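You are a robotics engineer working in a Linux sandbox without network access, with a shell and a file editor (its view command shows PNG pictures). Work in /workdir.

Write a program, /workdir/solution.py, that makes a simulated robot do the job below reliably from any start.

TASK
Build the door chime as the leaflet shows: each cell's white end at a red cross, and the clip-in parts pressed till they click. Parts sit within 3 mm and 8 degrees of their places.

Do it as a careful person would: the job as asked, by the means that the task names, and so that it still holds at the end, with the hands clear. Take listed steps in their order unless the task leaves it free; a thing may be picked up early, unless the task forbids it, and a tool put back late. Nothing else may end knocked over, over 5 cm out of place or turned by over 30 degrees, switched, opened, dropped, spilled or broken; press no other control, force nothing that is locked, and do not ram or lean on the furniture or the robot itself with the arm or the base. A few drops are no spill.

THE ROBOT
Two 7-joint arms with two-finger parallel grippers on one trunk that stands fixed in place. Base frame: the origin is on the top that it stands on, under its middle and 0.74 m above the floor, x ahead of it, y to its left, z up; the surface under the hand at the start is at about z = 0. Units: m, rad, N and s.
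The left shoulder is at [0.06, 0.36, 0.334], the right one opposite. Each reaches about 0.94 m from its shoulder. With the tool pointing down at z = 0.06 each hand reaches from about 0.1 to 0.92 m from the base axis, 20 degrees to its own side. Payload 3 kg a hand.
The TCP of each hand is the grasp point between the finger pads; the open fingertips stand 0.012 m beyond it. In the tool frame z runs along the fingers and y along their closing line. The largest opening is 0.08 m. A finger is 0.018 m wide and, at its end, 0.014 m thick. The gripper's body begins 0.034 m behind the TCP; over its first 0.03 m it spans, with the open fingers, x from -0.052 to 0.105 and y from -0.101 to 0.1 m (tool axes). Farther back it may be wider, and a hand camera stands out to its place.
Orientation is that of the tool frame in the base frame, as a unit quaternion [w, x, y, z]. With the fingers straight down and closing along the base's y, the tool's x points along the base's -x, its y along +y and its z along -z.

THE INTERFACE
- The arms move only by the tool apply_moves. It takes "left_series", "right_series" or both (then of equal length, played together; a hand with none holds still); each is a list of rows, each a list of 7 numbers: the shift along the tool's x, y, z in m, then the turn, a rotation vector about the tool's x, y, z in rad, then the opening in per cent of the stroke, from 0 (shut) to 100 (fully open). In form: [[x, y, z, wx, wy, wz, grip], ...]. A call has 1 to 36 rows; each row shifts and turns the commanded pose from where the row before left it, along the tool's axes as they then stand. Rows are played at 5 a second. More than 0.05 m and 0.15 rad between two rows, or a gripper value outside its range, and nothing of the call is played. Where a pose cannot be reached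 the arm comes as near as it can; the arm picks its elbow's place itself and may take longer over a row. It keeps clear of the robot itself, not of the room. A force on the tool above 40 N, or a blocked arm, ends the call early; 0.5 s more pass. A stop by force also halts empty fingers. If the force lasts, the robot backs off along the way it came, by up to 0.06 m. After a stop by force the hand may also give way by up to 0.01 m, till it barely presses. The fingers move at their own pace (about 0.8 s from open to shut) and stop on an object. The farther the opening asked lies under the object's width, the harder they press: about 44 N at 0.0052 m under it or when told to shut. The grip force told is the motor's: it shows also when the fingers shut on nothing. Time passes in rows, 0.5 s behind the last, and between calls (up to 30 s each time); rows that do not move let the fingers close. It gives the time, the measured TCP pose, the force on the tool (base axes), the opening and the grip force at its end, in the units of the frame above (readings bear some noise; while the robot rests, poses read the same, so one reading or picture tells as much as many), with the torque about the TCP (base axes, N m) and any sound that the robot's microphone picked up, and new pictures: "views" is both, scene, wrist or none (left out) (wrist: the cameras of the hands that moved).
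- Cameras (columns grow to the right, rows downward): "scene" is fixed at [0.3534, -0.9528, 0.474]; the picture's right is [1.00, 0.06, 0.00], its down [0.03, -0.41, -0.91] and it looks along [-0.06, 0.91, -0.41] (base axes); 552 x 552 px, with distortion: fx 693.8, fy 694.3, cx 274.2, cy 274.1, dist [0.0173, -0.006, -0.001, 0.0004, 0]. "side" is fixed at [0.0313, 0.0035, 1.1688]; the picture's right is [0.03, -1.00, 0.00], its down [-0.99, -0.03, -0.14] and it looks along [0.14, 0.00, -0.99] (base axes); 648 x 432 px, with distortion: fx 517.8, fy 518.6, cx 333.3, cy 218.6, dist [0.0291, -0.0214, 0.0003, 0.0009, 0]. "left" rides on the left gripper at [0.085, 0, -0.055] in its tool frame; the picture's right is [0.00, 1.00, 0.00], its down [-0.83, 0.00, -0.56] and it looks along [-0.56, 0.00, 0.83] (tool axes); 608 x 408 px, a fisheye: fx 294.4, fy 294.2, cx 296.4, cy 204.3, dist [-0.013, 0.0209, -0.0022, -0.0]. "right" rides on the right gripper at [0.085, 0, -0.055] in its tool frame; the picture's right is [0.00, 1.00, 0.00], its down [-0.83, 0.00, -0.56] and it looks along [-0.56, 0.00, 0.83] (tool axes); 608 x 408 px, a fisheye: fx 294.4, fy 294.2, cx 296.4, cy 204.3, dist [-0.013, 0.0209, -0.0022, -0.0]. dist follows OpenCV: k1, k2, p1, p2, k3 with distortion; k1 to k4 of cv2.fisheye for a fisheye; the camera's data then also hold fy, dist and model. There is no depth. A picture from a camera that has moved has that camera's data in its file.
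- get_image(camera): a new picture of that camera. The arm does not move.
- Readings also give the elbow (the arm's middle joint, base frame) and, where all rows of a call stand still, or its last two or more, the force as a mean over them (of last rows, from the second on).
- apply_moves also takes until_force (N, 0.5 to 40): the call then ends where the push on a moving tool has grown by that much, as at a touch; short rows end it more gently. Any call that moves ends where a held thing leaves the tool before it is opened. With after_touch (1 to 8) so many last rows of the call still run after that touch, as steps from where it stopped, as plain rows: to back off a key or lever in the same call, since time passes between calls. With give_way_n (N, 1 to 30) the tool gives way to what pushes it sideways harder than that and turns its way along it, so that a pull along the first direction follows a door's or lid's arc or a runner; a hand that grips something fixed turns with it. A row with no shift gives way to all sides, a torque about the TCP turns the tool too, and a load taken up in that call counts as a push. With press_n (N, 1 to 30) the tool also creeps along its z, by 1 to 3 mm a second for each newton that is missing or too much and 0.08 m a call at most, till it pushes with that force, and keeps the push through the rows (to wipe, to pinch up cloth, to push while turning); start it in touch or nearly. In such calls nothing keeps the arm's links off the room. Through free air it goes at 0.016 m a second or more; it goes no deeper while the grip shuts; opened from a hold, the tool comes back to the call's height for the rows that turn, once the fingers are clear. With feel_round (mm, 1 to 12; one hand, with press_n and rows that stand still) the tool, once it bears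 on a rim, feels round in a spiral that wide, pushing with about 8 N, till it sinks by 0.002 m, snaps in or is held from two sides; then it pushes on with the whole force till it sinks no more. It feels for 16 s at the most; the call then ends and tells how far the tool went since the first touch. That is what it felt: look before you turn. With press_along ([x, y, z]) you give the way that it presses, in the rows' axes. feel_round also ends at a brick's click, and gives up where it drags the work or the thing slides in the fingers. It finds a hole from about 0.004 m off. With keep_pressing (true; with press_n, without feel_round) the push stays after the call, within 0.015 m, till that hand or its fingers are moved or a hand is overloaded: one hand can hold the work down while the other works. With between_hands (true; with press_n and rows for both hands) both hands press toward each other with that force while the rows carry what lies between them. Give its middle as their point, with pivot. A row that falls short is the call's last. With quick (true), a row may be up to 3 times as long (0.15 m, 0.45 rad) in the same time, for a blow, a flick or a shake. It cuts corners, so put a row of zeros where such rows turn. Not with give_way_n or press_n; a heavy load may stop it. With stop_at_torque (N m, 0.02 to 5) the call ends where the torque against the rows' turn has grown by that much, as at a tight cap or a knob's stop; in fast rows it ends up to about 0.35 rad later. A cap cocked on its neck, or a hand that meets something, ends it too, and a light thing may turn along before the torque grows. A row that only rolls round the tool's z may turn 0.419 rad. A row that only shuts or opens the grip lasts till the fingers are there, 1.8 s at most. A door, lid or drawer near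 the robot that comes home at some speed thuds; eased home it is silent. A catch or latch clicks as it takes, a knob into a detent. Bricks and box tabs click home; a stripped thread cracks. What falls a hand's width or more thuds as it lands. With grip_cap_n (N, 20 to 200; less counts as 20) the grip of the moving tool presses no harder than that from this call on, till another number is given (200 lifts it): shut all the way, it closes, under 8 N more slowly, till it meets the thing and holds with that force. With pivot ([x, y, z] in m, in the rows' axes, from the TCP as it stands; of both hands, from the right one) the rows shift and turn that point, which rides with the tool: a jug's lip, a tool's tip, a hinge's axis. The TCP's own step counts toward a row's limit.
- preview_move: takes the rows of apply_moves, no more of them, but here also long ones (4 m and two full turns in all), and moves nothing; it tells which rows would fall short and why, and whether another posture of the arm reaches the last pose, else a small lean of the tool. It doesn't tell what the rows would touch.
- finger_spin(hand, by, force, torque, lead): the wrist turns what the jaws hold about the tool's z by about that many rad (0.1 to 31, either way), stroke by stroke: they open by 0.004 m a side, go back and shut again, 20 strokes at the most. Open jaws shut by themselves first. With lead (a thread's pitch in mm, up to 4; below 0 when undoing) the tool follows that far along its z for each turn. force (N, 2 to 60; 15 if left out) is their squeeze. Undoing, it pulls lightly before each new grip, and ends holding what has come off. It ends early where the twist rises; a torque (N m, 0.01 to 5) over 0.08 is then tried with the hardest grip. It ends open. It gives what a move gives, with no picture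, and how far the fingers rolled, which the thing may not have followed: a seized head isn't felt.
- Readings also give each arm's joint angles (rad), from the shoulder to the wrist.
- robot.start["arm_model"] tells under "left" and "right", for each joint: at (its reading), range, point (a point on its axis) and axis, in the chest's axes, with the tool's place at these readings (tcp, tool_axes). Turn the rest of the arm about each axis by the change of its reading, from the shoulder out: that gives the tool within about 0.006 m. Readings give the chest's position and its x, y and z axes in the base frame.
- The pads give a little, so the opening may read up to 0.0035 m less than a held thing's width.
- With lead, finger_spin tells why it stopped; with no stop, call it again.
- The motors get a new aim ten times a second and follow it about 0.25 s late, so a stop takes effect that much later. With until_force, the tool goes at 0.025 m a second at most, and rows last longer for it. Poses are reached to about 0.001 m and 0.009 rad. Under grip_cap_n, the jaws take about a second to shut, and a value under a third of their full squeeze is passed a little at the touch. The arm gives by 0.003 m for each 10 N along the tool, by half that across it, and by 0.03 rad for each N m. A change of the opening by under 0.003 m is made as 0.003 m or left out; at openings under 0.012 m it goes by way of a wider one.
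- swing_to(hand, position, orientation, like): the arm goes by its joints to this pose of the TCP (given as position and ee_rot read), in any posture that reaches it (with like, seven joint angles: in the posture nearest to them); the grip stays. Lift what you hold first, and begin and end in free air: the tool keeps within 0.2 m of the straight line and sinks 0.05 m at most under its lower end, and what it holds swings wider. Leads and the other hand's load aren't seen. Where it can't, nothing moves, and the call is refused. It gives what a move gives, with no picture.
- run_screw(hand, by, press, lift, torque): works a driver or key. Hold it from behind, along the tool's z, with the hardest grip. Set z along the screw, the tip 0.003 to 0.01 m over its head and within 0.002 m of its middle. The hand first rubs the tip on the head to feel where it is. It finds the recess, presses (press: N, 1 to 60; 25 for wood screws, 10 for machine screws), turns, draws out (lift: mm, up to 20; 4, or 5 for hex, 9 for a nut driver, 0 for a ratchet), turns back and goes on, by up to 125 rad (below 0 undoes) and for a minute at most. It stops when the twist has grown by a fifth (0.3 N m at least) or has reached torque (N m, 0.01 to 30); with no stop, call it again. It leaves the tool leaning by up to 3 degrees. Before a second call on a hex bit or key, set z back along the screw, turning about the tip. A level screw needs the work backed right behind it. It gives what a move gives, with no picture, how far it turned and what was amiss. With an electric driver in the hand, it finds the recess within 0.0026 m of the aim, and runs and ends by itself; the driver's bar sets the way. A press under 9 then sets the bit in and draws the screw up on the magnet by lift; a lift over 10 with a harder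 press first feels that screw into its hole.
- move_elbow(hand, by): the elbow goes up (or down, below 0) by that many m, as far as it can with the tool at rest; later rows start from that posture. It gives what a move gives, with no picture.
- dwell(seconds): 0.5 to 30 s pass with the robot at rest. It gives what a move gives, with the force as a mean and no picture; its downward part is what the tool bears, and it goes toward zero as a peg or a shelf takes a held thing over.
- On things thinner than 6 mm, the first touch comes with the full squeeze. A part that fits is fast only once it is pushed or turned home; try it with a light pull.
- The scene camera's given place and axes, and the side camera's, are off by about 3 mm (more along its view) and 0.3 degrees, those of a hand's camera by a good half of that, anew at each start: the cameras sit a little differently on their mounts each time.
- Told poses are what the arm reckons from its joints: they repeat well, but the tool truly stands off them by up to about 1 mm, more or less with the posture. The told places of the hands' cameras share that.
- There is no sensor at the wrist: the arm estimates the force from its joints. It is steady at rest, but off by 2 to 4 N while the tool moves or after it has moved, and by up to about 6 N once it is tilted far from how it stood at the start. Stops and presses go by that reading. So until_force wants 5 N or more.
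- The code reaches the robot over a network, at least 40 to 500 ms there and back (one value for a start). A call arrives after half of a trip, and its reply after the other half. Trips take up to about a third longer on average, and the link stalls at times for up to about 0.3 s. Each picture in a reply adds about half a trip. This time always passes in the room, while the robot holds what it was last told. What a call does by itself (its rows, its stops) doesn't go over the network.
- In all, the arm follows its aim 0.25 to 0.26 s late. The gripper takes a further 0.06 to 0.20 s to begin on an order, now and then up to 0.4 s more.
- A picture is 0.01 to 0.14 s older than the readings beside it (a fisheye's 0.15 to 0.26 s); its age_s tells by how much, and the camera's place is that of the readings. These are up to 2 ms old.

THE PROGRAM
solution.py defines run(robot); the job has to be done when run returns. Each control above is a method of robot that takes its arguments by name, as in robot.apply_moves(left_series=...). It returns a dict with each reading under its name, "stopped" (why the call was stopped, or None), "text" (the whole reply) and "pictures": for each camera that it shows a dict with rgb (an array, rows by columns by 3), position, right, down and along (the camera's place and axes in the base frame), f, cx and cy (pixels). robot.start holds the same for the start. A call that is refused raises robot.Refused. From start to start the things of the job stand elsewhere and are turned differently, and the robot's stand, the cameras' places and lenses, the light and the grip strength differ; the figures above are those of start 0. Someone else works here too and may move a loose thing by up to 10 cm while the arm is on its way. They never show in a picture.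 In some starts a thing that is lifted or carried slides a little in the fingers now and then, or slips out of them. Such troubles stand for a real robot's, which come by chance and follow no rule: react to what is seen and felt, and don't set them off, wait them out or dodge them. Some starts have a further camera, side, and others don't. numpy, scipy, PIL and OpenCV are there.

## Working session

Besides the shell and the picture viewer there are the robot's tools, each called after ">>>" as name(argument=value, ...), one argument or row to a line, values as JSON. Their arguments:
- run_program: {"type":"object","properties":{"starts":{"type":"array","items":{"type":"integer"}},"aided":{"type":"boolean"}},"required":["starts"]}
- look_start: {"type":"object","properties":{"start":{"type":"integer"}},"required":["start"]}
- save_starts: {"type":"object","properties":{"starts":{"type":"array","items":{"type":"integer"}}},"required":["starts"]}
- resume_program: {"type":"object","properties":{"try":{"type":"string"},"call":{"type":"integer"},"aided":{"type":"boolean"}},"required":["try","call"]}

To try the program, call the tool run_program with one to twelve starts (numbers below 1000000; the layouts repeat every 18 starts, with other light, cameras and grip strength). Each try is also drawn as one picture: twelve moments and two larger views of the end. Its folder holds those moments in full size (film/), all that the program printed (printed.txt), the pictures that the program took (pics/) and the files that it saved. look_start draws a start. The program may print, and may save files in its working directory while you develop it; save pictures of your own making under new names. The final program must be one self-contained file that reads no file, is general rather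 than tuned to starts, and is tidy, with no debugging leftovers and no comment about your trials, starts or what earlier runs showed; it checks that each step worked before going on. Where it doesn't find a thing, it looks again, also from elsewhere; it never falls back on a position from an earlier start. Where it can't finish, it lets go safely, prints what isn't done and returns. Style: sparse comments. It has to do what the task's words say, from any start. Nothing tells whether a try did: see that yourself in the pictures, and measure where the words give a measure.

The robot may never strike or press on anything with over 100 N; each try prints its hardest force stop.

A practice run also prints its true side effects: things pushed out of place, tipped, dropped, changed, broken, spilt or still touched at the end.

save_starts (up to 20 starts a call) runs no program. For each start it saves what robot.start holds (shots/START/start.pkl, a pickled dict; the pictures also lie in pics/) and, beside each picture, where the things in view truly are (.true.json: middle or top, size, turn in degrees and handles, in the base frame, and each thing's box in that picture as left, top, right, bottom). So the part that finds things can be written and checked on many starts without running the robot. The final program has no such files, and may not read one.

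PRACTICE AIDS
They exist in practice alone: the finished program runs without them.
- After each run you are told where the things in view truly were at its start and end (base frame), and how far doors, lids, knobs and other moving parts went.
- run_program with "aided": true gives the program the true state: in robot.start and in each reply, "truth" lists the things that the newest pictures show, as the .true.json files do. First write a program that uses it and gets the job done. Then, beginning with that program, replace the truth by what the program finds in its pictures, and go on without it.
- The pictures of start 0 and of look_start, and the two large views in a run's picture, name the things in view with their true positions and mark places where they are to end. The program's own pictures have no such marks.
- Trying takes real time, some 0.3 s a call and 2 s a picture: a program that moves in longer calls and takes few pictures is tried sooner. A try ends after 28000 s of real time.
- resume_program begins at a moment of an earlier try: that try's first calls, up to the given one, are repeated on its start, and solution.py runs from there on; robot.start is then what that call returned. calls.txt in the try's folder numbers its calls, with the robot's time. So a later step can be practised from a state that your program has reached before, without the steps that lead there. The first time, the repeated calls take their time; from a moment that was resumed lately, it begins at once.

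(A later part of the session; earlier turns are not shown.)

View /workdir/v/chart.png

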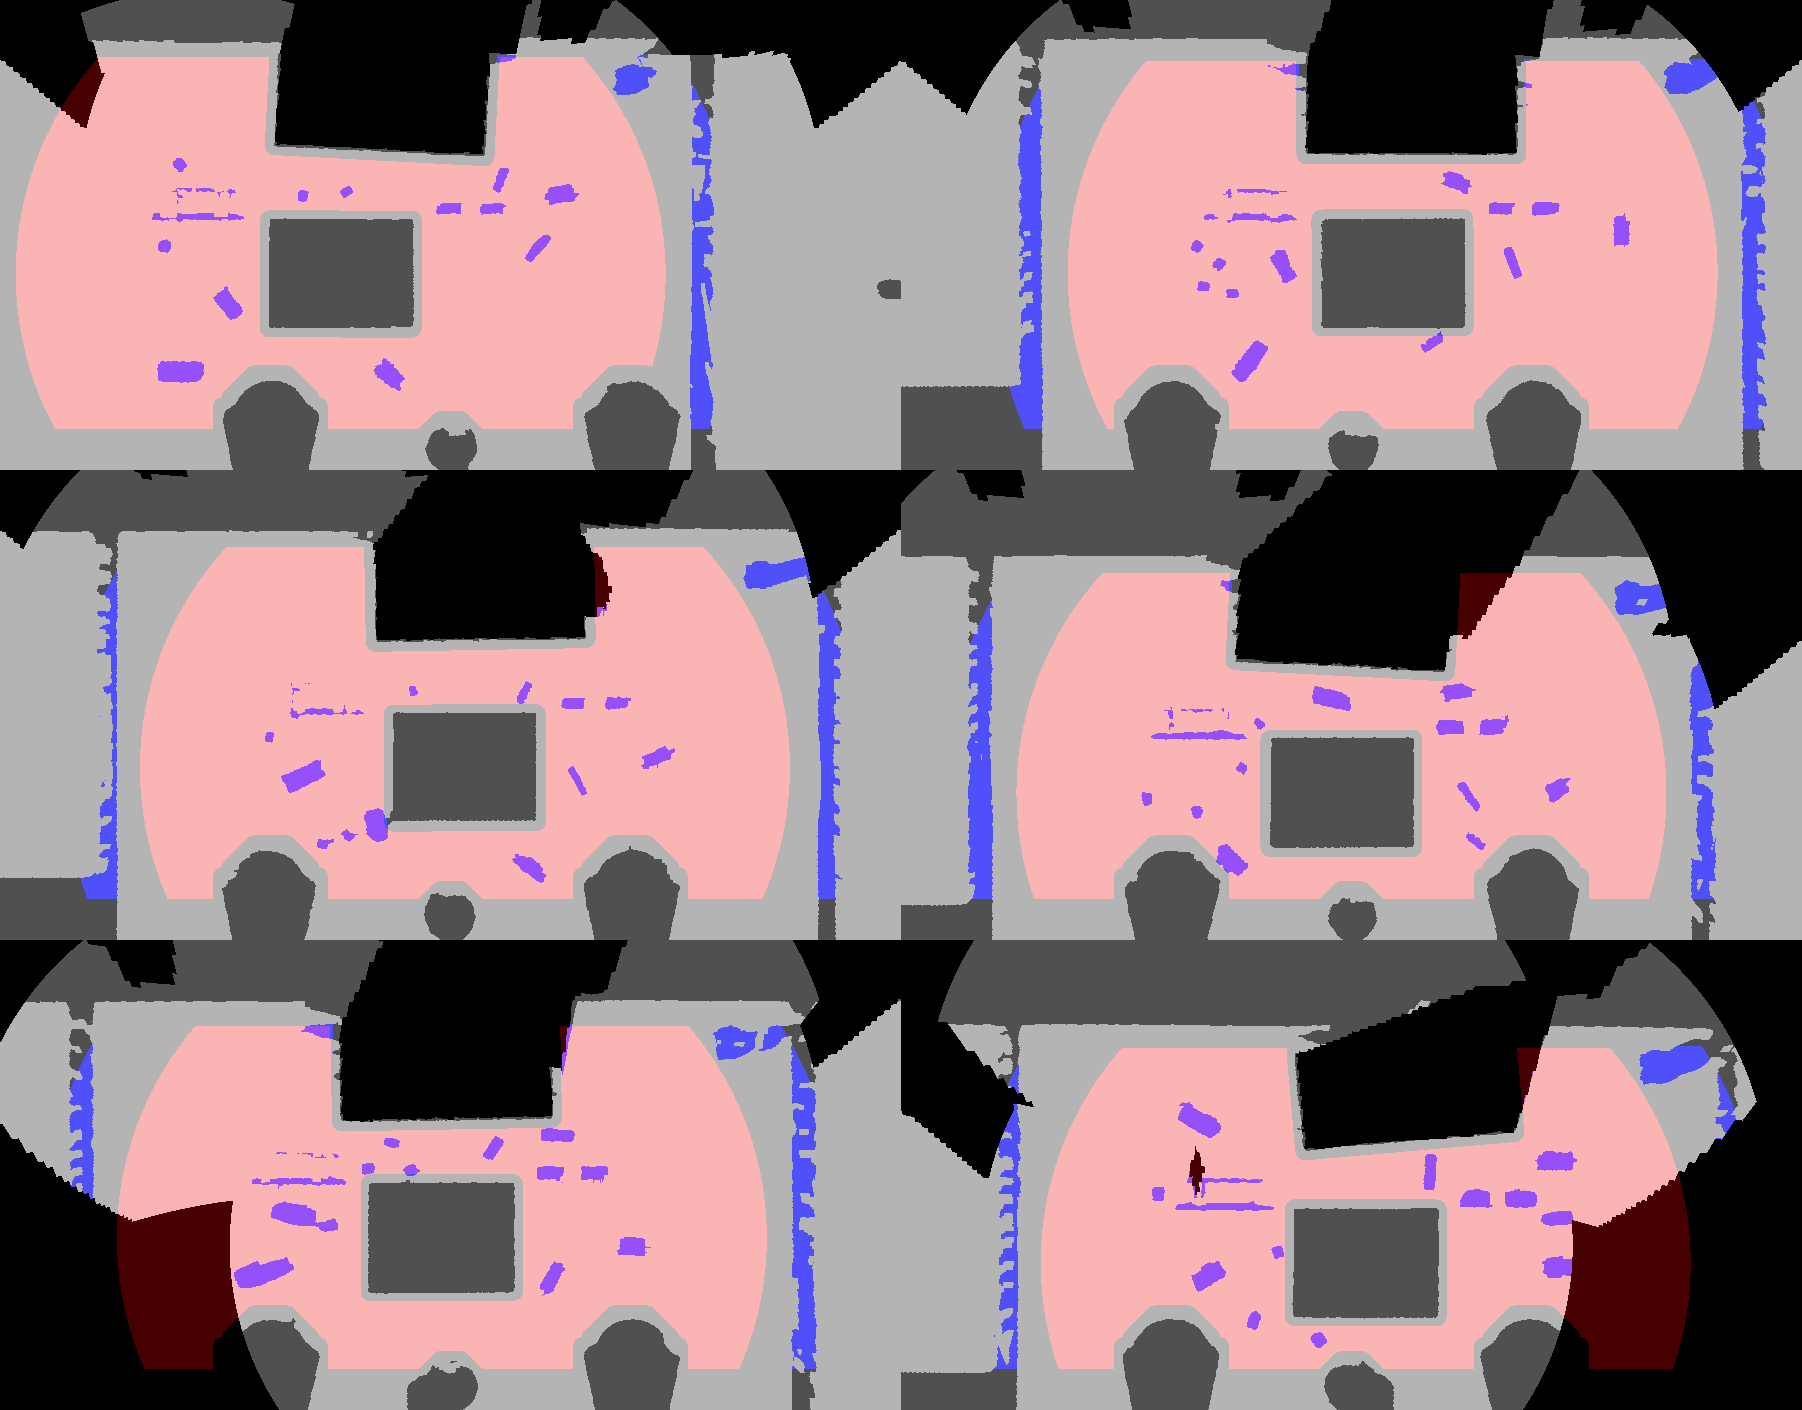

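```bash
cd /workdir; which gcc cc; python - <<'E'
def sub(p,pairs):
    s=open(p).read()
    for a,b in pairs:
        assert s.count(a)==1,(p,a,s.count(a))
        s=s.replace(a,b)
    open(p,'w').write(s)
sub('src/a_geom.py',[("import collections\n","import collections\nimport contextlib\n")])
sub('src/c_xchart.py',[("min(2 * half.max(), 0.15)","min(3 * half.min(), 0.15)"),("about as high as it is long","somewhat higher than it is wide")])
sub('src/b_models.py',[("BEVEL = 0.2 * MM\n","FINGERTIP = 12.3 * MM\nBEVEL = 0.2 * MM\n")])
sub('src/g_grips.py',[('''    """A pose of the tool in a part's frame, the part's width there, and how far to open for it."""

    def __init__(self, pose, width, opening, square=True):
        self.pose, self.width, self.opening, self.square = pose, width, min(opening, 0.08), square
''','''    """A pose of the tool in a part's frame, the part's width there, and how far to open for it.

    shut: that pose once the pads have turned the part square to themselves."""

    def __init__(self, kind, pose, across, opening):
        self.pose, self.width, self.opening = pose, 2 * kind.body @ np.abs(across), min(opening, 0.08)
        squaring = Rotation.align_vectors([across], [pose[:3, 1]])[0].as_matrix()
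        offset = squaring @ (pose[:3, 3] - kind.centre)
        self.shut = frame(kind.centre + offset - across * (offset @ across), squaring @ pose[:3, :3])
'''),
("return Grip(pose, 2 * half, width + play, slant > 0.999)","return Grip(kind, pose, across, width + play)"),
('''    """Grips from straight above for putting a part in, the most central first."""
    across, width = np.eye(3)[kind.seat_axis], 2 * kind.body[kind.seat_axis]
    asides = (0, 3, -3) if kind is MOUNT else (0,)
    return [Grip(frame(kind.seat_height * EZ + aside * MM * np.cross(across, EZ), tool_axes(sign * across, EZ)), width, width + 0.012)
            for aside in asides for sign in (1, -1)]
''','''    """Grips from straight above for putting a part in. A bar is taken so that one end lies under the camera."""
    across, width = np.eye(3)[kind.seat_axis], 2 * kind.body[kind.seat_axis]
    asides = (0, 3 * MM, -3 * MM) if kind is MOUNT else (kind.body[0] - 0.075,) if kind in BARS else (0,)
    return [Grip(kind, frame(kind.seat_height * EZ, tool_axes(sign * across, EZ)) @ frame(aside * EX), sign * across, width + 0.012)
            for aside in asides for sign in (1, -1)]
''')])
sub('src/c_wfind.py',[('''    """Points at the height of a lying part under the patches of its paint that the scene doesn't account for."""''',
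'''    """How far off, and where, a view has patches of a part's paint that are not expected there."""'''),
("places.append(view.pose[:3, 3] + ray * distance)","places.append((distance, view.pose[:3, 3] + ray * distance))")])
E
cat > src/h_bench.py <<'E'


# ---------------------------------------------------------------- what is where

class Part:
    """A loose part. checked: seen from close by; sigma: how its pose may vary; in_hand: its pose in the holding tool's frame."""

    def __init__(self, kind, pose, sigma=ON_TABLE):
        self.kind, self.pose, self.sigma = kind, pose, sigma
        self.checked, self.in_hand, self.setbacks = False, None, 0

    @property
    def centre(self):
        return apply(self.pose, self.kind.centre)

    def distance(self, place):
        return bulk_box(self.kind.shape, self.pose).distances(place[None]).min()


def bulk_box(shape, pose, margin=0.0):
    return Boxes.around([(shape.corners.min(0), shape.corners.max(0))], pose, margin)


def leaflet_boxes(pose):
    """The leaflet's sloping front, its back, and the wall behind the table; before it is found, wherever these may be."""
    if pose is None:
        return Boxes.around([((0.42, -2, 0), (1.5, 2, 0.27)), ((0.69, -2, 0), (1.5, 2, 2))])
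    slope = pose @ frame(axes=rot(np.arctan2(265, 145) * EX))
    return (Boxes.around([((-0.21, 0, -0.05), (0.21, 0.302, 0))], slope)
            + Boxes.around([((-0.21, 0.06, 0), (0.21, 0.195, 0.1)), ((-0.21, 0.1, 0), (0.21, 0.195, 0.17))], pose)
            + Boxes.around([((0.11, -2, 0), (0.5, 2, 2))], frame(apply(pose, (0, 0.0965, 0)))))


def holder_boxes(part):
    """The tray under a cell, or the rack under a bar."""
    if part.kind is CELL:
        return Boxes.around([((-0.045, -0.02, -TRAY_FLOOR), (0.045, 0.02, 0.006))], part.pose)
    return Boxes.around([((x - 0.009, -0.027, -RACK_FLOOR), (x + 0.009, 0.027, 0.007)) for x in (0.05, -0.05)], part.pose)


class Bench:
    """All that is known about the things on the table."""

    def __init__(self, robot):
        self.arms = [Arm(robot, side) for side in ("left", "right")]
        self.plate = self.leaflet = self.free = None
        self.loose, self.seated, self.holders = [], [], []
        self.clutter = [Boxes.around([((0.1, -2, 0), (1.5, 2, 0.06))])]

    def built(self):
        return [] if self.plate is None else [(PLATE, self.plate)] + [(kind.shape, self.plate @ seat) for kind, seat in self.seated]

    def scene(self, without=None):
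        """The (shape, pose) of each known thing."""
        things = self.built() + [(part.kind.shape, part.pose) for part in self.loose if part is not without]
        things += [(arm.held.kind.shape, arm.pose @ arm.held.in_hand) for arm in self.arms if arm.held and arm.held is not without]
        return things + ([] if self.leaflet is None else [(LEAFLET, self.leaflet)])

    def room(self, arm, without=None, parked=False):
        detail = bulk = sum(self.holders + self.clutter, Boxes.around([]))
        things = [(shape, pose, 0.0) for shape, pose in self.built()]
        things += [(part.kind.shape, part.pose, (1 if part.checked else 3) * MM) for part in self.loose if part is not without]
        for shape, pose, margin in things:
            detail, bulk = detail + Boxes.around(shape.bounds, pose, margin), bulk + bulk_box(shape, pose, margin)
        other = self.other(arm)
        return Room(arm.chain, detail, bulk, leaflet_boxes(self.leaflet), other.chain.links(other.parking if parked else other.angles))

    def other(self, arm):
        return self.arms[1 - self.arms.index(arm)]

    def arms_for(self, place):
        """The arms, the one that works more easily at that place first."""
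        return sorted(self.arms, key=lambda arm: arm.strain(place) + 0.08 * arm.parked())

    def spots(self, room, near):
        """Free places on the table at which to put a part down, the handiest first."""
        clearance = room.bulk.distances(self.free + 0.02 * EZ).min(1)
        strain = np.min([arm.strain(self.free) for arm in self.arms], 0)
        costs = 0.4 * np.linalg.norm(self.free - near, axis=1) + strain - 3 * np.minimum(clearance, 0.13)
        spots = []
        for index in np.argsort(costs):
            if clearance[index] > 0.06 and len(spots) < 6 and all(np.linalg.norm(self.free[index] - spot) > 0.12 for spot in spots):
                spots.append(self.free[index])
        return spots

    def missing(self):
        """The kinds of which fewer parts are known than the chime has."""
        known = [part.kind for part in self.loose + [arm.held for arm in self.arms if arm.held]] + [kind for kind, _ in self.seated]
        return [kind for kind, count in KIT.items() if known.count(kind) < count]

    def clearances(self, places, parts=()):
        """How far places on the table are from the robot, the leaflet, the plate and those parts; 0 if out of reach."""
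        boxes = TRUNK + leaflet_boxes(self.leaflet) + bulk_box(PLATE, self.plate)
        boxes = sum([bulk_box(part.kind.shape, part.pose) for part in parts], boxes)
        near = (np.linalg.norm(places - self.plate[:3, 3], axis=-1) < 0.8) & (places[..., 0] > 0.03)
        clearances = np.zeros(near.shape)
        for box in range(len(boxes.centres)):
            distances = boxes[[box]].distances(places[near] * [1, 1, 0] + 0.01 * EZ)[:, 0]
            clearances[near] = np.minimum(clearances[near], distances) if box else distances
        return clearances

    def chart_table(self, views):
        """Finds the parts, what holds them, the other things that stand about, and the free places."""
        self.notice(views)
        self.notice_bars(views)
        self.holders = [holder_boxes(part) for part in self.loose if part.kind in (CELL, *BARS)]
        chart = table_chart()
        wood, shown = bare(views, chart.points, [(LEAFLET, self.leaflet)])
        self.clutter = find_clutter(chart, shown & ~wood & (self.clearances(chart.points, self.loose) > 0.015))
        free = chart.morph(chart.morph(wood, cv2.MORPH_CLOSE, 0.024), cv2.MORPH_ERODE, 0.1)
        free &= (np.linalg.norm(chart.points - self.plate[:3, 3], axis=-1) < 0.62) & (chart.points[..., 0] > 0.1)
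        self.free = chart.points[::10, ::10][free[::10, ::10]]

    def notice_bars(self, views):
        for kind in set(BARS) & set(self.missing()):
            chart = table_chart(RACK_FLOOR + 2 * kind.body[2])
            allowed = (self.clearances(chart.points) > 0.02) & (np.linalg.norm(chart.points - self.plate[:3, 3], axis=-1) < 0.65)
            pose, score = find_bar(views, kind, chart, np.arange(0, 180, 1.5), [(LEAFLET, self.leaflet)], allowed)
            if score > 0.35:
                self.loose.append(Part(kind, pose))

    def gone(self, view, part):
        points = apply(part.pose, part.kind.centre + part.kind.body * (np.indices((5, 5, 5)).reshape(3, -1).T - 2) / 3)
        sights, pixels = points - view.pose[:3, 3], view.project(points)
        depth, behind, _ = view.render(unit(sights), self.scene(part))
        seen = view.covers(pixels) & (behind != UNKNOWN) & (depth > np.linalg.norm(sights, axis=1))
        columns, rows = np.round(pixels[seen]).astype(int).T
        return seen.mean() > 0.7 and np.linalg.norm(sights[0]) < 0.45 and np.mean(view.paints[rows, columns] == part.kind.paint) < 0.04

    def supports(self, kind, place):
        """The heights at which a part may lie there, each with how level it then lies."""
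        holders = sum(self.holders, Boxes.around([((9, 9, 9), (9, 9, 9))]))
        held_up = holders.distances(place[None] * [1, 1, 0]).min()
        if kind is CELL and (held_up == 0 or not self.holders):
            return [(TRAY_FLOOR, ON_TABLE), (TRAY_FLOOR, ASKEW)]
        if bulk_box(PLATE, self.plate).distances(place[None] * [1, 1, 0]).min() > 0:
            return [(0.0, ON_TABLE)] + (held_up < 0.03 or self.clearances(place[None])[0] < 0.03) * [(4 * MM, ASKEW)]
        return [(floor, ASKEW) for floor in (2 * MM, PLATE_TOP + 3 * MM, PLATE_TOP + 15 * MM, PLATE_TOP + 30 * MM)]

    def recognise(self, views, paint, place, without=None):
        """The sighting of a part of that paint which explains the views best, or None."""
        sightings = []
        for kind in [kind for kind in KIT if kind.paint == paint]:
            for floor, sigma in self.supports(kind, place):
                if not any(sighting.kind is kind and sighting.quality > 0.7 for sighting in sightings):
                    sight = place - views[-1].pose[:3, 3]
                    sighting = identify(views, kind, place + sight * (floor + 0.015 - place[2]) / sight[2], self.scene(without), floor, sigma)
                    sightings += [sighting] if sighting and sighting.good() else []
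        return max(sightings, key=lambda sighting: sighting.worth, default=None)

    def notice(self, views, kinds=None):
        """Forgets the parts that the views show to be gone, and adds the missing parts, or those kinds, that they show."""
        self.loose = [part for part in self.loose if part.kind in BARS or not any(self.gone(view, part) for view in views)]
        kinds = [kind for kind in kinds or self.missing() if kind not in BARS]
        hints = []
        for view in views if kinds else []:
            expected = view.expected(self.scene())
            hints += [(distance, place, kind.paint, view) for kind in kinds for distance, place in blobs(view, kind, expected)]
        tried = []
        for _, place, paint, view in sorted(hints, key=lambda hint: hint[0]):
            known = any(part.kind.paint == paint and part.distance(place) < 0.012 for part in self.loose)
            again = sum(np.linalg.norm(place - other) < 0.02 and (1 + (view is seen)) for other, seen in tried) > 1
            if known or again or np.linalg.norm(place - self.plate[:3, 3]) > 0.7 or TRUNK.distances(place[None]).min() < 0.005:
                continue
            tried.append((place, view))
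            sighting = self.recognise([view], paint, place)
            if sighting:
                self.loose.append(Part(sighting.kind, sighting.pose, sighting.sigma))
                self.clutter = [box for box in self.clutter if self.free is None or box.distances(place[None]).min() > 0]
E
python - <<'E'
p='/workdir/src/c_wfind.py'; s=open(p).read()
s=s.replace('''        self.pose, self.quality = fit([patch''','''        self.kind, self.sigma = kind, sigma
        self.pose, self.quality = fit([patch''')
open(p,'w').write(s)
E
cat > x.py <<'E'
from dev import *
from truth import things
import time,plan_test as P
for s in map(int,sys.argv[1:]):
    views=[loadv(f) for f in sorted(glob.glob(f'runs/011_start{s}/v*.pkl'))][2:]
    print(s,len(views)); t0=time.time()
    class R: start=pickle.load(open(f'shots/{s}/start.pkl','rb'))
    b=Bench(R); b.plate=find_plate(views); b.leaflet=find_leaflet(views)
    _r=b.recognise
    def rec(v,paint,place,w=None):
        t=time.time(); r=_r(v,paint,place,w); print('   ',PAINTS[paint],place,r and (r.kind.name,round(r.quality,2),round(r.match,2),round(r.lead,2),r.sigma is ASKEW),round(time.time()-t,1)); return r
    b.recognise=rec
    b.chart_table(views); print(time.time()-t0,[k.name for k in b.missing()],len(b.loose),len(b.free))
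    T=things(s)
    for p in b.loose:
        t=min([t for t in T if P.KN.get(t['name']) is p.kind],key=lambda t:np.linalg.norm(t['centre']-p.centre))
        print('  ',p.kind.name,(p.centre-t['centre'])*1e3,up_axis(p.pose))
    print('    clutter',[(c.centres[0].round(2).tolist(),(2*c.halves[0]).round(2).tolist()) for c in b.clutter])
E
python - <<'E'
p='/workdir/exp/common.py'; s=open(p).read()
s=s.replace("p = Part(k, k.resting(k.rests[0], yaw * DEG, c, floor), 0.001 if floor else 0.012)","p = Part(k, k.resting(k.rests[0], yaw * DEG, c, floor))")
s=s.replace("    bench.free = (np.abs(CHART[..., 1] - bench.plate[1, 3]) < 0.6) & (CHART[..., 0] > 0.1) & (CHART[..., 0] < bench.plate[0, 3] + 0.3)",
"    P = table_chart().points[::10, ::10]; bench.clutter = []\n    bench.free = P[(np.linalg.norm(P - bench.plate[:3, 3], axis=-1) < 0.62) & (P[..., 0] > 0.1) & (P[..., 0] < bench.plate[0, 3] + 0.4)]")
open(p,'w').write(s)
E
export OMP_NUM_THREADS=1; python -u x.py 5 16 > /tmp/a.txt 2>&1 & python -u x.py 7 > /tmp/b.txt 2>&1; wait; cat /tmp/a.txt /tmp/b.txt
```

```text
5 8
Traceback (most recent call last):
  File "/workdir/x.py", line 13, in <module>
    b.chart_table(views); print(time.time()-t0,[k.name for k in b.missing()],len(b.loose),len(b.free))
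    ~~~~~~~~~~~~~^^^^^^^
  File "/tmp/S.py", line 1297, in chart_table
    self.notice(views)
    ~~~~~~~~~~~^^^^^^^
  File "/tmp/S.py", line 1359, in notice
    sighting = self.recognise([view], paint, place)
  File "/workdir/x.py", line 11, in rec
    t=time.time(); r=_r(v,paint,place,w); print('   ',PAINTS[paint],place,r and (r.kind.name,round(r.quality,2),round(r.match,2),round(r.lead,2),r.sigma is ASKEW),round(time.time()-t,1)); return r
                     ~~^^^^^^^^^^^^^^^^^
  File "/tmp/S.py", line 1337, in recognise
    for floor, sigma in self.supports(kind, place):
                        ~~~~~~~~~~~~~^^^^^^^^^^^^^
  File "/tmp/S.py", line 1330, in supports
    return [(0.0, ON_TABLE)] + (held_up < 0.03 or self.clearances(place[None])[0] < 0.03) * [(4 * MM, ASKEW)]
                               ~~~~~~~~~~~~~~~~~~~~~~~~~~~~~~~~~~~~~~~~~~~~~~~~~~~~~~~~~~~^~~~~~~~~~~~~~~~~~~
TypeError: can't multiply sequence by non-int of type 'numpy.bool'
7 8
Traceback (most recent call last):
  File "/workdir/x.py", line 13, in <module>
    b.chart_table(views); print(time.time()-t0,[k.name for k in b.missing()],len(b.loose),len(b.free))
    ~~~~~~~~~~~~~^^^^^^^
  File "/tmp/S.py", line 1297, in chart_table
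    self.notice(views)
    ~~~~~~~~~~~^^^^^^^
  File "/tmp/S.py", line 1359, in notice
    sighting = self.recognise([view], paint, place)
  File "/workdir/x.py", line 11, in rec
    t=time.time(); r=_r(v,paint,place,w); print('   ',PAINTS[paint],place,r and (r.kind.name,round(r.quality,2),round(r.match,2),round(r.lead,2),r.sigma is ASKEW),round(time.time()-t,1)); return r
                     ~~^^^^^^^^^^^^^^^^^
  File "/tmp/S.py", line 1337, in recognise
    for floor, sigma in self.supports(kind, place):
                        ~~~~~~~~~~~~~^^^^^^^^^^^^^
  File "/tmp/S.py", line 1330, in supports
    return [(0.0, ON_TABLE)] + (held_up < 0.03 or self.clearances(place[None])[0] < 0.03) * [(4 * MM, ASKEW)]
                               ~~~~~~~~~~~~~~~~~~~~~~~~~~~~~~~~~~~~~~~~~~~~~~~~~~~~~~~~~~~^~~~~~~~~~~~~~~~~~~
TypeError: can't multiply sequence by non-int of type 'numpy.bool'which: no gcc in (/usr/local/sbin:/usr/local/bin:/usr/sbin:/usr/bin:/sbin:/bin)
which: no cc in (/usr/local/sbin:/usr/local/bin:/usr/sbin:/usr/bin:/sbin:/bin)
```

```bash
cd /workdir; python - <<'E'
p='src/h_bench.py'; s=open(p).read()
a=s.index('    def supports'); b=s.index('    def recognise')
s=s[:a]+'''    def supports(self, kind, place):
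        """The heights at which a part may lie there, each with how level it then lies."""
        foot = place[None] * [1, 1, 0]
        if bulk_box(PLATE, self.plate).distances(foot).min() == 0:
            return [(floor, ASKEW) for floor in (2 * MM, PLATE_TOP + 3 * MM, PLATE_TOP + 15 * MM, PLATE_TOP + 30 * MM)]
        in_tray = kind is CELL and (not self.holders or any(holder.distances(foot).min() == 0 for holder in self.holders))
        return [(TRAY_FLOOR * in_tray, ON_TABLE), (4 * MM, ASKEW)]

'''+s[b:]
open(p,'w').write(s)
E
export OMP_NUM_THREADS=1; python -u x.py 5 16 > /tmp/a.txt 2>&1 & python -u x.py 7 > /tmp/b.txt 2>&1; wait; cat /tmp/a.txt /tmp/b.txt
```

```text
5 8
    grey [0.28 0.44 0.02] ('short resonator', 0.95, np.float64(0.39), np.float64(0.21), False) 1.7
    red [0.5  0.21 0.02] ('bar mount', 0.83, np.float64(0.31), np.float64(0.14), False) 0.6
    green [ 0.53 -0.1   0.02] ('terminal block', 1.0, np.float64(0.29), np.float64(0.05), False) 0.5
    copper [ 0.49 -0.22  0.02] ('coil', 0.82, np.float64(0.15), np.float64(1.0), False) 0.4
    blue [ 0.46 -0.07  0.02] ('cell', 0.82, np.float64(0.2), np.float64(1.0), False) 0.3
    red [0.56 0.54 0.02] ('bar mount', 0.86, np.float64(0.31), np.float64(0.08), False) 0.5
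    yellow [ 0.41 -0.18  0.02] None 0.8
    yellow [ 0.38 -0.16  0.02] None 0.9
    yellow [ 0.39 -0.17  0.02] ('strap', 0.82, np.float64(0.21), np.float64(0.42), False) 0.4
    grey [0.15 0.11 0.02] None 1.9
    red [0.4  0.57 0.02] ('bar mount', 0.96, np.float64(0.27), np.float64(0.15), False) 0.6
    grey [0.15 0.53 0.02] ('long resonator', 1.0, np.float64(0.36), np.float64(0.19), False) 1.0
    red [0.5  0.29 0.02] ('bar mount', 1.0, np.float64(0.3), np.float64(0.19), False) 0.6
    blue [0.47 0.01 0.02] ('cell', 0.88, np.float64(0.2), np.float64(1.0), False) 0.3
    copper [0.13 0.13 0.02] ('coil', 0.93, np.float64(0.13), np.float64(0.52), False) 0.4
    copper [0.45 0.5  0.02] None 0.8
    copper [0.45 0.42 0.02] None 0.8
    blue [ 0.72 -0.36  0.02] ('cell', 0.51, np.float64(0.11), np.float64(0.21), True) 1.2
    grey [ 0.74 -0.34  0.02] ('long resonator', 0.57, np.float64(0.13), np.float64(0.11), False) 2.4
    blue [-0.05  0.03  0.02] None 1.0
    blue [-0.05 -0.03  0.02] None 0.9
    yellow [0.45 0.49 0.02] ('strap', 0.59, np.float64(0.13), np.float64(1.0), False) 0.6
48.71376824378967 [] 17 1067
   short resonator [-3.02 -2.54  0.13] [0. 1. 0.]
   bar mount [-3.21 -1.35  0.01] [1. 0. 0.]
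   terminal block [-1.53 -1.22  0.03] [1. 0. 0.]
   coil [-1.74 -0.28  0.02] [1. 0. 0.]
   cell [-1.59 -0.22 -0.15] [0. 0. 1.]
   bar mount [-3.9  -2.38  0.02] [1. 0. 0.]
   strap [-1.39 -0.2  -0.1 ] [0. 0. 1.]
   bar mount [-3.14 -1.32  0.02] [1. 0. 0.]
   long resonator [-3.04 -1.58  0.08] [0. 1. 0.]
   bar mount [-2.83 -1.11  0.02] [1. 0. 0.]
   cell [-4.58 -0.48 -0.09] [0. 0. 1.]
   coil [-3.62 -1.66  0.03] [1. 0. 0.]
   cell [ 256.96 -281.14   -0.2 ] [0. 0. 1.]
   long resonator [ 607.47 -884.14    6.98] [-0. -0. -1.]
   strap [ 57.81 680.86   3.  ] [1. 0. 0.]
   short tone bar [-4. -3.  0.] [0. 0. 1.]
   long tone bar [-4. -3.  0.] [0. 0. 1.]
    clutter [([0.23, -0.5, 0.04], [0.41, 0.05, 0.08]), ([0.48, -0.5, 0.04], [0.07, 0.05, 0.08]), ([0.53, -0.52, 0.02], [0.03, 0.04, 0.04]), ([0.56, -0.52, 0.02], [0.02, 0.02, 0.03]), ([0.64, -0.5, 0.04], [0.13, 0.05, 0.08]), ([0.75, 0.37, 0.02], [0.03, 0.02, 0.04])]
16 8
    green [ 0.44 -0.15  0.02] ('terminal block', 0.97, np.float64(0.26), np.float64(0.03), False) 0.5
    copper [ 0.3  -0.41  0.02] ('coil', 0.92, np.float64(0.14), np.float64(1.0), False) 0.4
    red [0.45 0.07 0.02] ('bar mount', 0.89, np.float64(0.21), np.float64(0.18), False) 0.5
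    grey [0.19 0.14 0.02] ('short resonator', 0.95, np.float64(0.36), np.float64(0.22), False) 1.1
    yellow [ 0.28 -0.25  0.02] ('strap', 0.62, np.float64(0.2), np.float64(0.34), False) 0.6
    blue [ 0.42 -0.24  0.02] ('cell', 0.83, np.float64(0.19), np.float64(1.0), False) 0.3
    red [0.17 0.2  0.02] ('bar mount', 1.0, np.float64(0.14), np.float64(0.05), False) 0.4
    red [0.35 0.36 0.02] ('bar mount', 0.91, np.float64(0.22), np.float64(0.17), False) 0.4
    grey [0.28 0.28 0.02] ('long resonator', 1.0, np.float64(0.34), np.float64(0.18), False) 1.2
    red [0.15 0.25 0.02] ('bar mount', 1.0, np.float64(0.21), np.float64(0.1), False) 0.6
    blue [ 0.42 -0.32  0.02] ('cell', 0.88, np.float64(0.2), np.float64(1.0), False) 0.3
    copper [ 0.1  -0.17  0.02] ('coil', 0.79, np.float64(0.1), np.float64(0.48), False) 0.5
    grey [ 0.09 -0.14  0.02] None 1.5
    grey [ 0.32 -0.4   0.02] None 1.3
    grey [ 0.3  -0.1   0.02] None 3.0
    grey [ 0.68 -0.61  0.02] ('long resonator', 0.6, np.float64(0.12), np.float64(0.05), True) 3.5
    grey [-0.04 -0.06  0.02] None 2.7
    grey [-0.05  0.07  0.02] None 2.4
    grey [ 0.21 -0.12  0.01] None 2.5
    grey [0.21 0.07 0.02] None 1.3
61.4327232837677 [] 15 992
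   terminal block [-0.51 -0.01  0.09] [1. 0. 0.]
   coil [-0.2  -0.81  0.2 ] [1. 0. 0.]
   bar mount [1.58 1.05 0.03] [1. 0. 0.]
   short resonator [ 1.82 -1.2   0.07] [0. 1. 0.]
   strap [-1.58 -3.32  0.04] [0. 0. 1.]
   cell [-2.62 -1.13  0.08] [0. 0. 1.]
   bar mount [ 1.73 -2.07 -0.01] [1. 0. 0.]
   bar mount [-0.53  1.99  0.  ] [1. 0. 0.]
   long resonator [-0.29 -3.25 -0.08] [0. 1. 0.]
   bar mount [ 1.69 -2.67 -0.01] [1. 0. 0.]
   cell [-2.15  2.81 -0.03] [0. 0. 1.]
   coil [-4.45 -1.27  0.16] [1. 0. 0.]
   long resonator [ 387.14 -881.85   36.11] [1. 0. 0.]
   short tone bar [0. 1. 0.] [0. 0. 1.]
   long tone bar [0. 3. 0.] [0. 0. 1.]
    clutter [([0.34, -0.76, 0.04], [0.62, 0.05, 0.08]), ([0.08, 0.7, 0.06], [0.11, 0.08, 0.12]), ([0.16, 0.68, 0.03], [0.05, 0.04, 0.06]), ([0.21, 0.68, 0.03], [0.04, 0.04, 0.06]), ([0.45, 0.68, 0.02], [0.02, 0.02, 0.03]), ([0.54, 0.69, 0.03], [0.04, 0.04, 0.06]), ([0.57, 0.68, 0.02], [0.04, 0.03, 0.05]), ([0.6, 0.68, 0.02], [0.03, 0.03, 0.04]), ([0.64, 0.68, 0.02], [0.05, 0.03, 0.05]), ([0.7, -0.65, 0.06], [0.07, 0.11, 0.11])]
7 8
    copper [ 0.53 -0.21  0.02] ('coil', 0.86, np.float64(0.11), np.float64(0.42), False) 0.4
    grey [0.36 0.13 0.02] ('short resonator', 0.98, np.float64(0.34), np.float64(0.22), False) 1.0
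    red [0.3  0.24 0.02] ('bar mount', 0.79, np.float64(0.32), np.float64(0.06), False) 0.5
    grey [ 0.42 -0.53  0.02] None 1.6
    blue [ 0.48 -0.38  0.02] ('cell', 0.82, np.float64(0.19), np.float64(1.0), False) 0.3
    grey [0.17 0.2  0.02] ('long resonator', 1.0, np.float64(0.35), np.float64(0.21), False) 0.9
    grey [0.24 0.04 0.02] None 1.8
    grey [0.4  0.06 0.02] None 1.5
    red [0.36 0.26 0.02] ('bar mount', 1.0, np.float64(0.26), np.float64(0.11), False) 0.5
    red [0.31 0.29 0.02] ('bar mount', 0.79, np.float64(0.3), np.float64(0.07), False) 0.4
    blue [ 0.47 -0.29  0.02] ('cell', 0.95, np.float64(0.21), np.float64(1.0), False) 0.3
    yellow [ 0.35 -0.33  0.02] ('strap', 0.57, np.float64(0.26), np.float64(0.26), True) 0.7
    copper [ 0.43 -0.54  0.02] None 0.9
    copper [0.45 0.13 0.02] None 0.6
    red [0.4  0.31 0.02] ('bar mount', 0.96, np.float64(0.26), np.float64(0.18), False) 0.4
    grey [ 0.25 -0.12  0.02] None 1.5
    grey [0.25 0.04 0.02] None 1.5
    green [ 0.21 -0.17  0.01] ('terminal block', 1.0, np.float64(0.12), np.float64(0.03), False) 0.5
    grey [ 0.51 -0.2   0.01] None 1.2
    grey [-0.04 -0.06  0.01] None 2.2
    grey [-0.05  0.07  0.02] None 2.0
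    grey [0.25 0.06 0.01] None 1.3
    grey [0.39 0.03 0.02] None 1.5
    grey [0.4  0.03 0.02] None 1.9
57.428462982177734 ['coil'] 13 1036
   coil [-2.34 -2.66 -0.12] [1. 0. 0.]
   short resonator [-3.38 -1.59  0.16] [0. 1. 0.]
   bar mount [-3.41 -1.78  0.03] [1. 0. 0.]
   cell [-2.39 -1.56 -0.14] [0. 0. 1.]
   long resonator [-3.7  -2.66  0.08] [0. 1. 0.]
   bar mount [-3.67 -1.56  0.03] [1. 0. 0.]
   bar mount [-2.89 -1.23  0.01] [1. 0. 0.]
   cell [-1.82 -1.4  -0.12] [0. 0. 1.]
   strap [-0.59 -4.29  6.16] [0. 0. 1.]
   bar mount [-4.12 -0.61  0.01] [1. 0. 0.]
   terminal block [-3.81 -5.67  0.02] [1. 0. 0.]
   short tone bar [-4. -1.  0.] [0. 0. 1.]
   long tone bar [-2. -1.  0.] [0. 0. 1.]
    clutter [([0.36, -0.8, 0.04], [0.66, 0.06, 0.08]), ([0.13, 0.65, 0.05], [0.21, 0.07, 0.11]), ([0.46, 0.64, 0.04], [0.47, 0.06, 0.08]), ([0.43, -0.54, 0.03], [0.04, 0.07, 0.05]), ([0.73, -0.66, 0.06], [0.08, 0.08, 0.12]), ([0.75, 0.13, 0.03], [0.05, 0.04, 0.06])]
```

```bash
cd /workdir; python - <<'E'
p='src/h_bench.py'; s=open(p).read()
a=s.index('    def notice(self')
s=s[:a]+'''    def notice(self, views, anything=False):
        """Forgets the parts that the views show to be gone, and adds those that they show anew: the missing ones, or any."""
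        def wanted():
            return [kind for kind in (KIT if anything else self.missing()) if kind not in BARS]
        self.loose = [part for part in self.loose if part.kind in BARS or not any(self.gone(view, part) for view in views)]
        hints, tried = [], []
        for view in views if wanted() else []:
            expected = view.expected(self.scene())
            hints += [(distance, place, kind.paint, view) for kind in wanted() for distance, place in blobs(view, kind, expected)]
        for distance, place, paint, view in sorted(hints, key=lambda hint: hint[0]):
            taken = [TRUNK] + [bulk_box(part.kind.shape, part.pose, 7 * MM) for part in self.loose if part.kind.paint == paint]
            taken += self.clutter if distance > 0.25 else []
            if (paint not in [kind.paint for kind in wanted()] or np.linalg.norm(place - self.plate[:3, 3]) > 0.7
                    or any(boxes.distances(place[None]).min() < 5 * MM for boxes in taken)
                    or any(seen is view and np.linalg.norm(place - other) < 0.01 for other, seen in tried)):
                continue
            tried.append((place, view))
            sighting = self.recognise([view], paint, place)
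            if sighting:
                self.loose.append(Part(sighting.kind, sighting.pose, sighting.sigma))
'''
s=s.replace('''        self.notice(views)
        self.notice_bars(views)
''','''        self.clutter = []
        self.notice_bars(views)
        self.notice(views)
''')
open(p,'w').write(s)
p='src/c_wfind.py'; s=open(p).read()
s=s.replace("return self.quality > 0.5 and self.match > 0.1","return self.quality > 0.5 and self.match > (0.05 if self.quality > 0.7 else 0.12)")
open(p,'w').write(s)
E
export OMP_NUM_THREADS=1; sed -i 's/round(r.match,2),round(r.lead,2)/float(round(r.match,2)),float(round(r.lead,2))/; s/^    for p in b.loose:/    for p in []:/; /clutter/d' x.py; python -u x.py 0 6 > /tmp/a.txt 2>&1 & python -u x.py 7 > /tmp/b.txt 2>&1; wait; cat /tmp/a.txt /tmp/b.txt
```

```text
0 4
    red [0.29 0.22 0.02] ('bar mount', 0.82, 0.29, 0.17, False) 0.5
    red [0.23 0.41 0.02] ('bar mount', 0.75, 0.26, 0.05, False) 0.7
    grey [ 0.24 -0.41  0.02] None 1.7
    copper [ 0.25 -0.4   0.02] ('coil', 0.82, 0.09, 1.0, False) 0.5
    yellow [ 0.25 -0.22  0.02] ('strap', 0.67, 0.15, 0.35, True) 0.8
    blue [ 0.36 -0.19  0.02] ('cell', 0.98, 0.23, 1.0, False) 0.4
    red [0.38 0.18 0.02] ('bar mount', 0.85, 0.26, 0.08, False) 0.7
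    grey [0.15 0.13 0.02] None 2.3
    blue [ 0.36 -0.28  0.02] ('cell', 0.98, 0.22, 1.0, False) 0.4
    green [ 0.15 -0.25  0.02] ('terminal block', 0.92, 0.13, 0.03, False) 0.7
    red [0.21 0.31 0.02] ('bar mount', 0.87, 0.23, 0.11, False) 0.5
    copper [ 0.45 -0.2   0.02] ('coil', 0.89, 0.1, 0.36, False) 0.5
    grey [0.12 0.24 0.02] ('short resonator', 0.92, 0.28, 0.23, False) 1.1
    grey [0.43 0.05 0.02] ('long resonator', 0.96, 0.32, 0.21, False) 1.1
37.48334884643555 [] 14 660
6 4
    yellow [ 0.5  -0.2   0.02] ('strap', 0.61, 0.27, 0.6, False) 0.7
    grey [ 0.22 -0.2   0.02] ('long resonator', 0.76, 0.08, 0.06, True) 1.7
    green [ 0.47 -0.09  0.02] ('terminal block', 1.0, 0.25, 0.01, False) 0.3
    copper [ 0.21 -0.21  0.02] ('coil', 0.96, 0.06, 1.0, False) 0.3
    blue [ 0.42 -0.19  0.02] ('cell', 0.82, 0.22, 1.0, False) 0.3
    copper [ 0.29 -0.36  0.02] ('coil', 0.74, 0.11, 1.0, False) 0.4
    grey [ 0.26 -0.36  0.02] None 1.2
    blue [ 0.42 -0.28  0.02] ('cell', 0.91, 0.19, 1.0, False) 0.3
    grey [ 0.26 -0.36  0.02] None 1.2
    red [0.43 0.07 0.02] ('bar mount', 0.92, 0.25, 0.16, False) 0.6
    red [0.48 0.11 0.02] ('bar mount', 0.96, 0.27, 0.16, False) 0.4
    grey [ 0.76 -0.43  0.02] None 1.8
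    grey [ 0.76 -0.28  0.02] None 2.0
    grey [ 0.2  -0.09  0.02] None 1.4
    red [0.43 0.16 0.02] ('bar mount', 0.94, 0.29, 0.07, False) 0.4
    red [0.32 0.23 0.02] ('bar mount', 1.0, 0.28, 0.07, False) 0.5
    grey [-0.05  0.07  0.01] None 2.2
    grey [0.2  0.12 0.02] None 2.8
    grey [0.34 0.3  0.01] ('short resonator', 1.0, 0.29, 0.08, False) 1.0
42.080878019332886 [] 14 518
7 8
    copper [ 0.53 -0.21  0.02] ('coil', 0.86, 0.11, 0.42, False) 0.4
    grey [0.36 0.13 0.02] ('short resonator', 0.98, 0.34, 0.22, False) 1.0
    red [0.3  0.24 0.02] ('bar mount', 0.79, 0.32, 0.06, False) 0.7
    grey [ 0.42 -0.53  0.02] None 2.1
    blue [ 0.48 -0.38  0.02] ('cell', 0.82, 0.19, 1.0, False) 0.3
    copper [ 0.43 -0.54  0.02] ('coil', 0.86, 0.07, 0.27, False) 0.4
    grey [0.17 0.2  0.02] ('long resonator', 1.0, 0.35, 0.21, False) 0.9
    red [0.36 0.26 0.02] ('bar mount', 1.0, 0.26, 0.11, False) 0.5
    red [0.31 0.29 0.02] ('bar mount', 0.79, 0.3, 0.07, False) 0.5
    blue [ 0.47 -0.29  0.02] ('cell', 0.95, 0.21, 1.0, False) 0.3
    yellow [ 0.35 -0.33  0.02] ('strap', 0.57, 0.26, 0.26, True) 0.7
    red [0.4  0.31 0.02] ('bar mount', 0.96, 0.26, 0.18, False) 0.5
    green [ 0.21 -0.17  0.01] ('terminal block', 1.0, 0.12, 0.03, False) 0.6
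38.94855737686157 [] 14 1036
```

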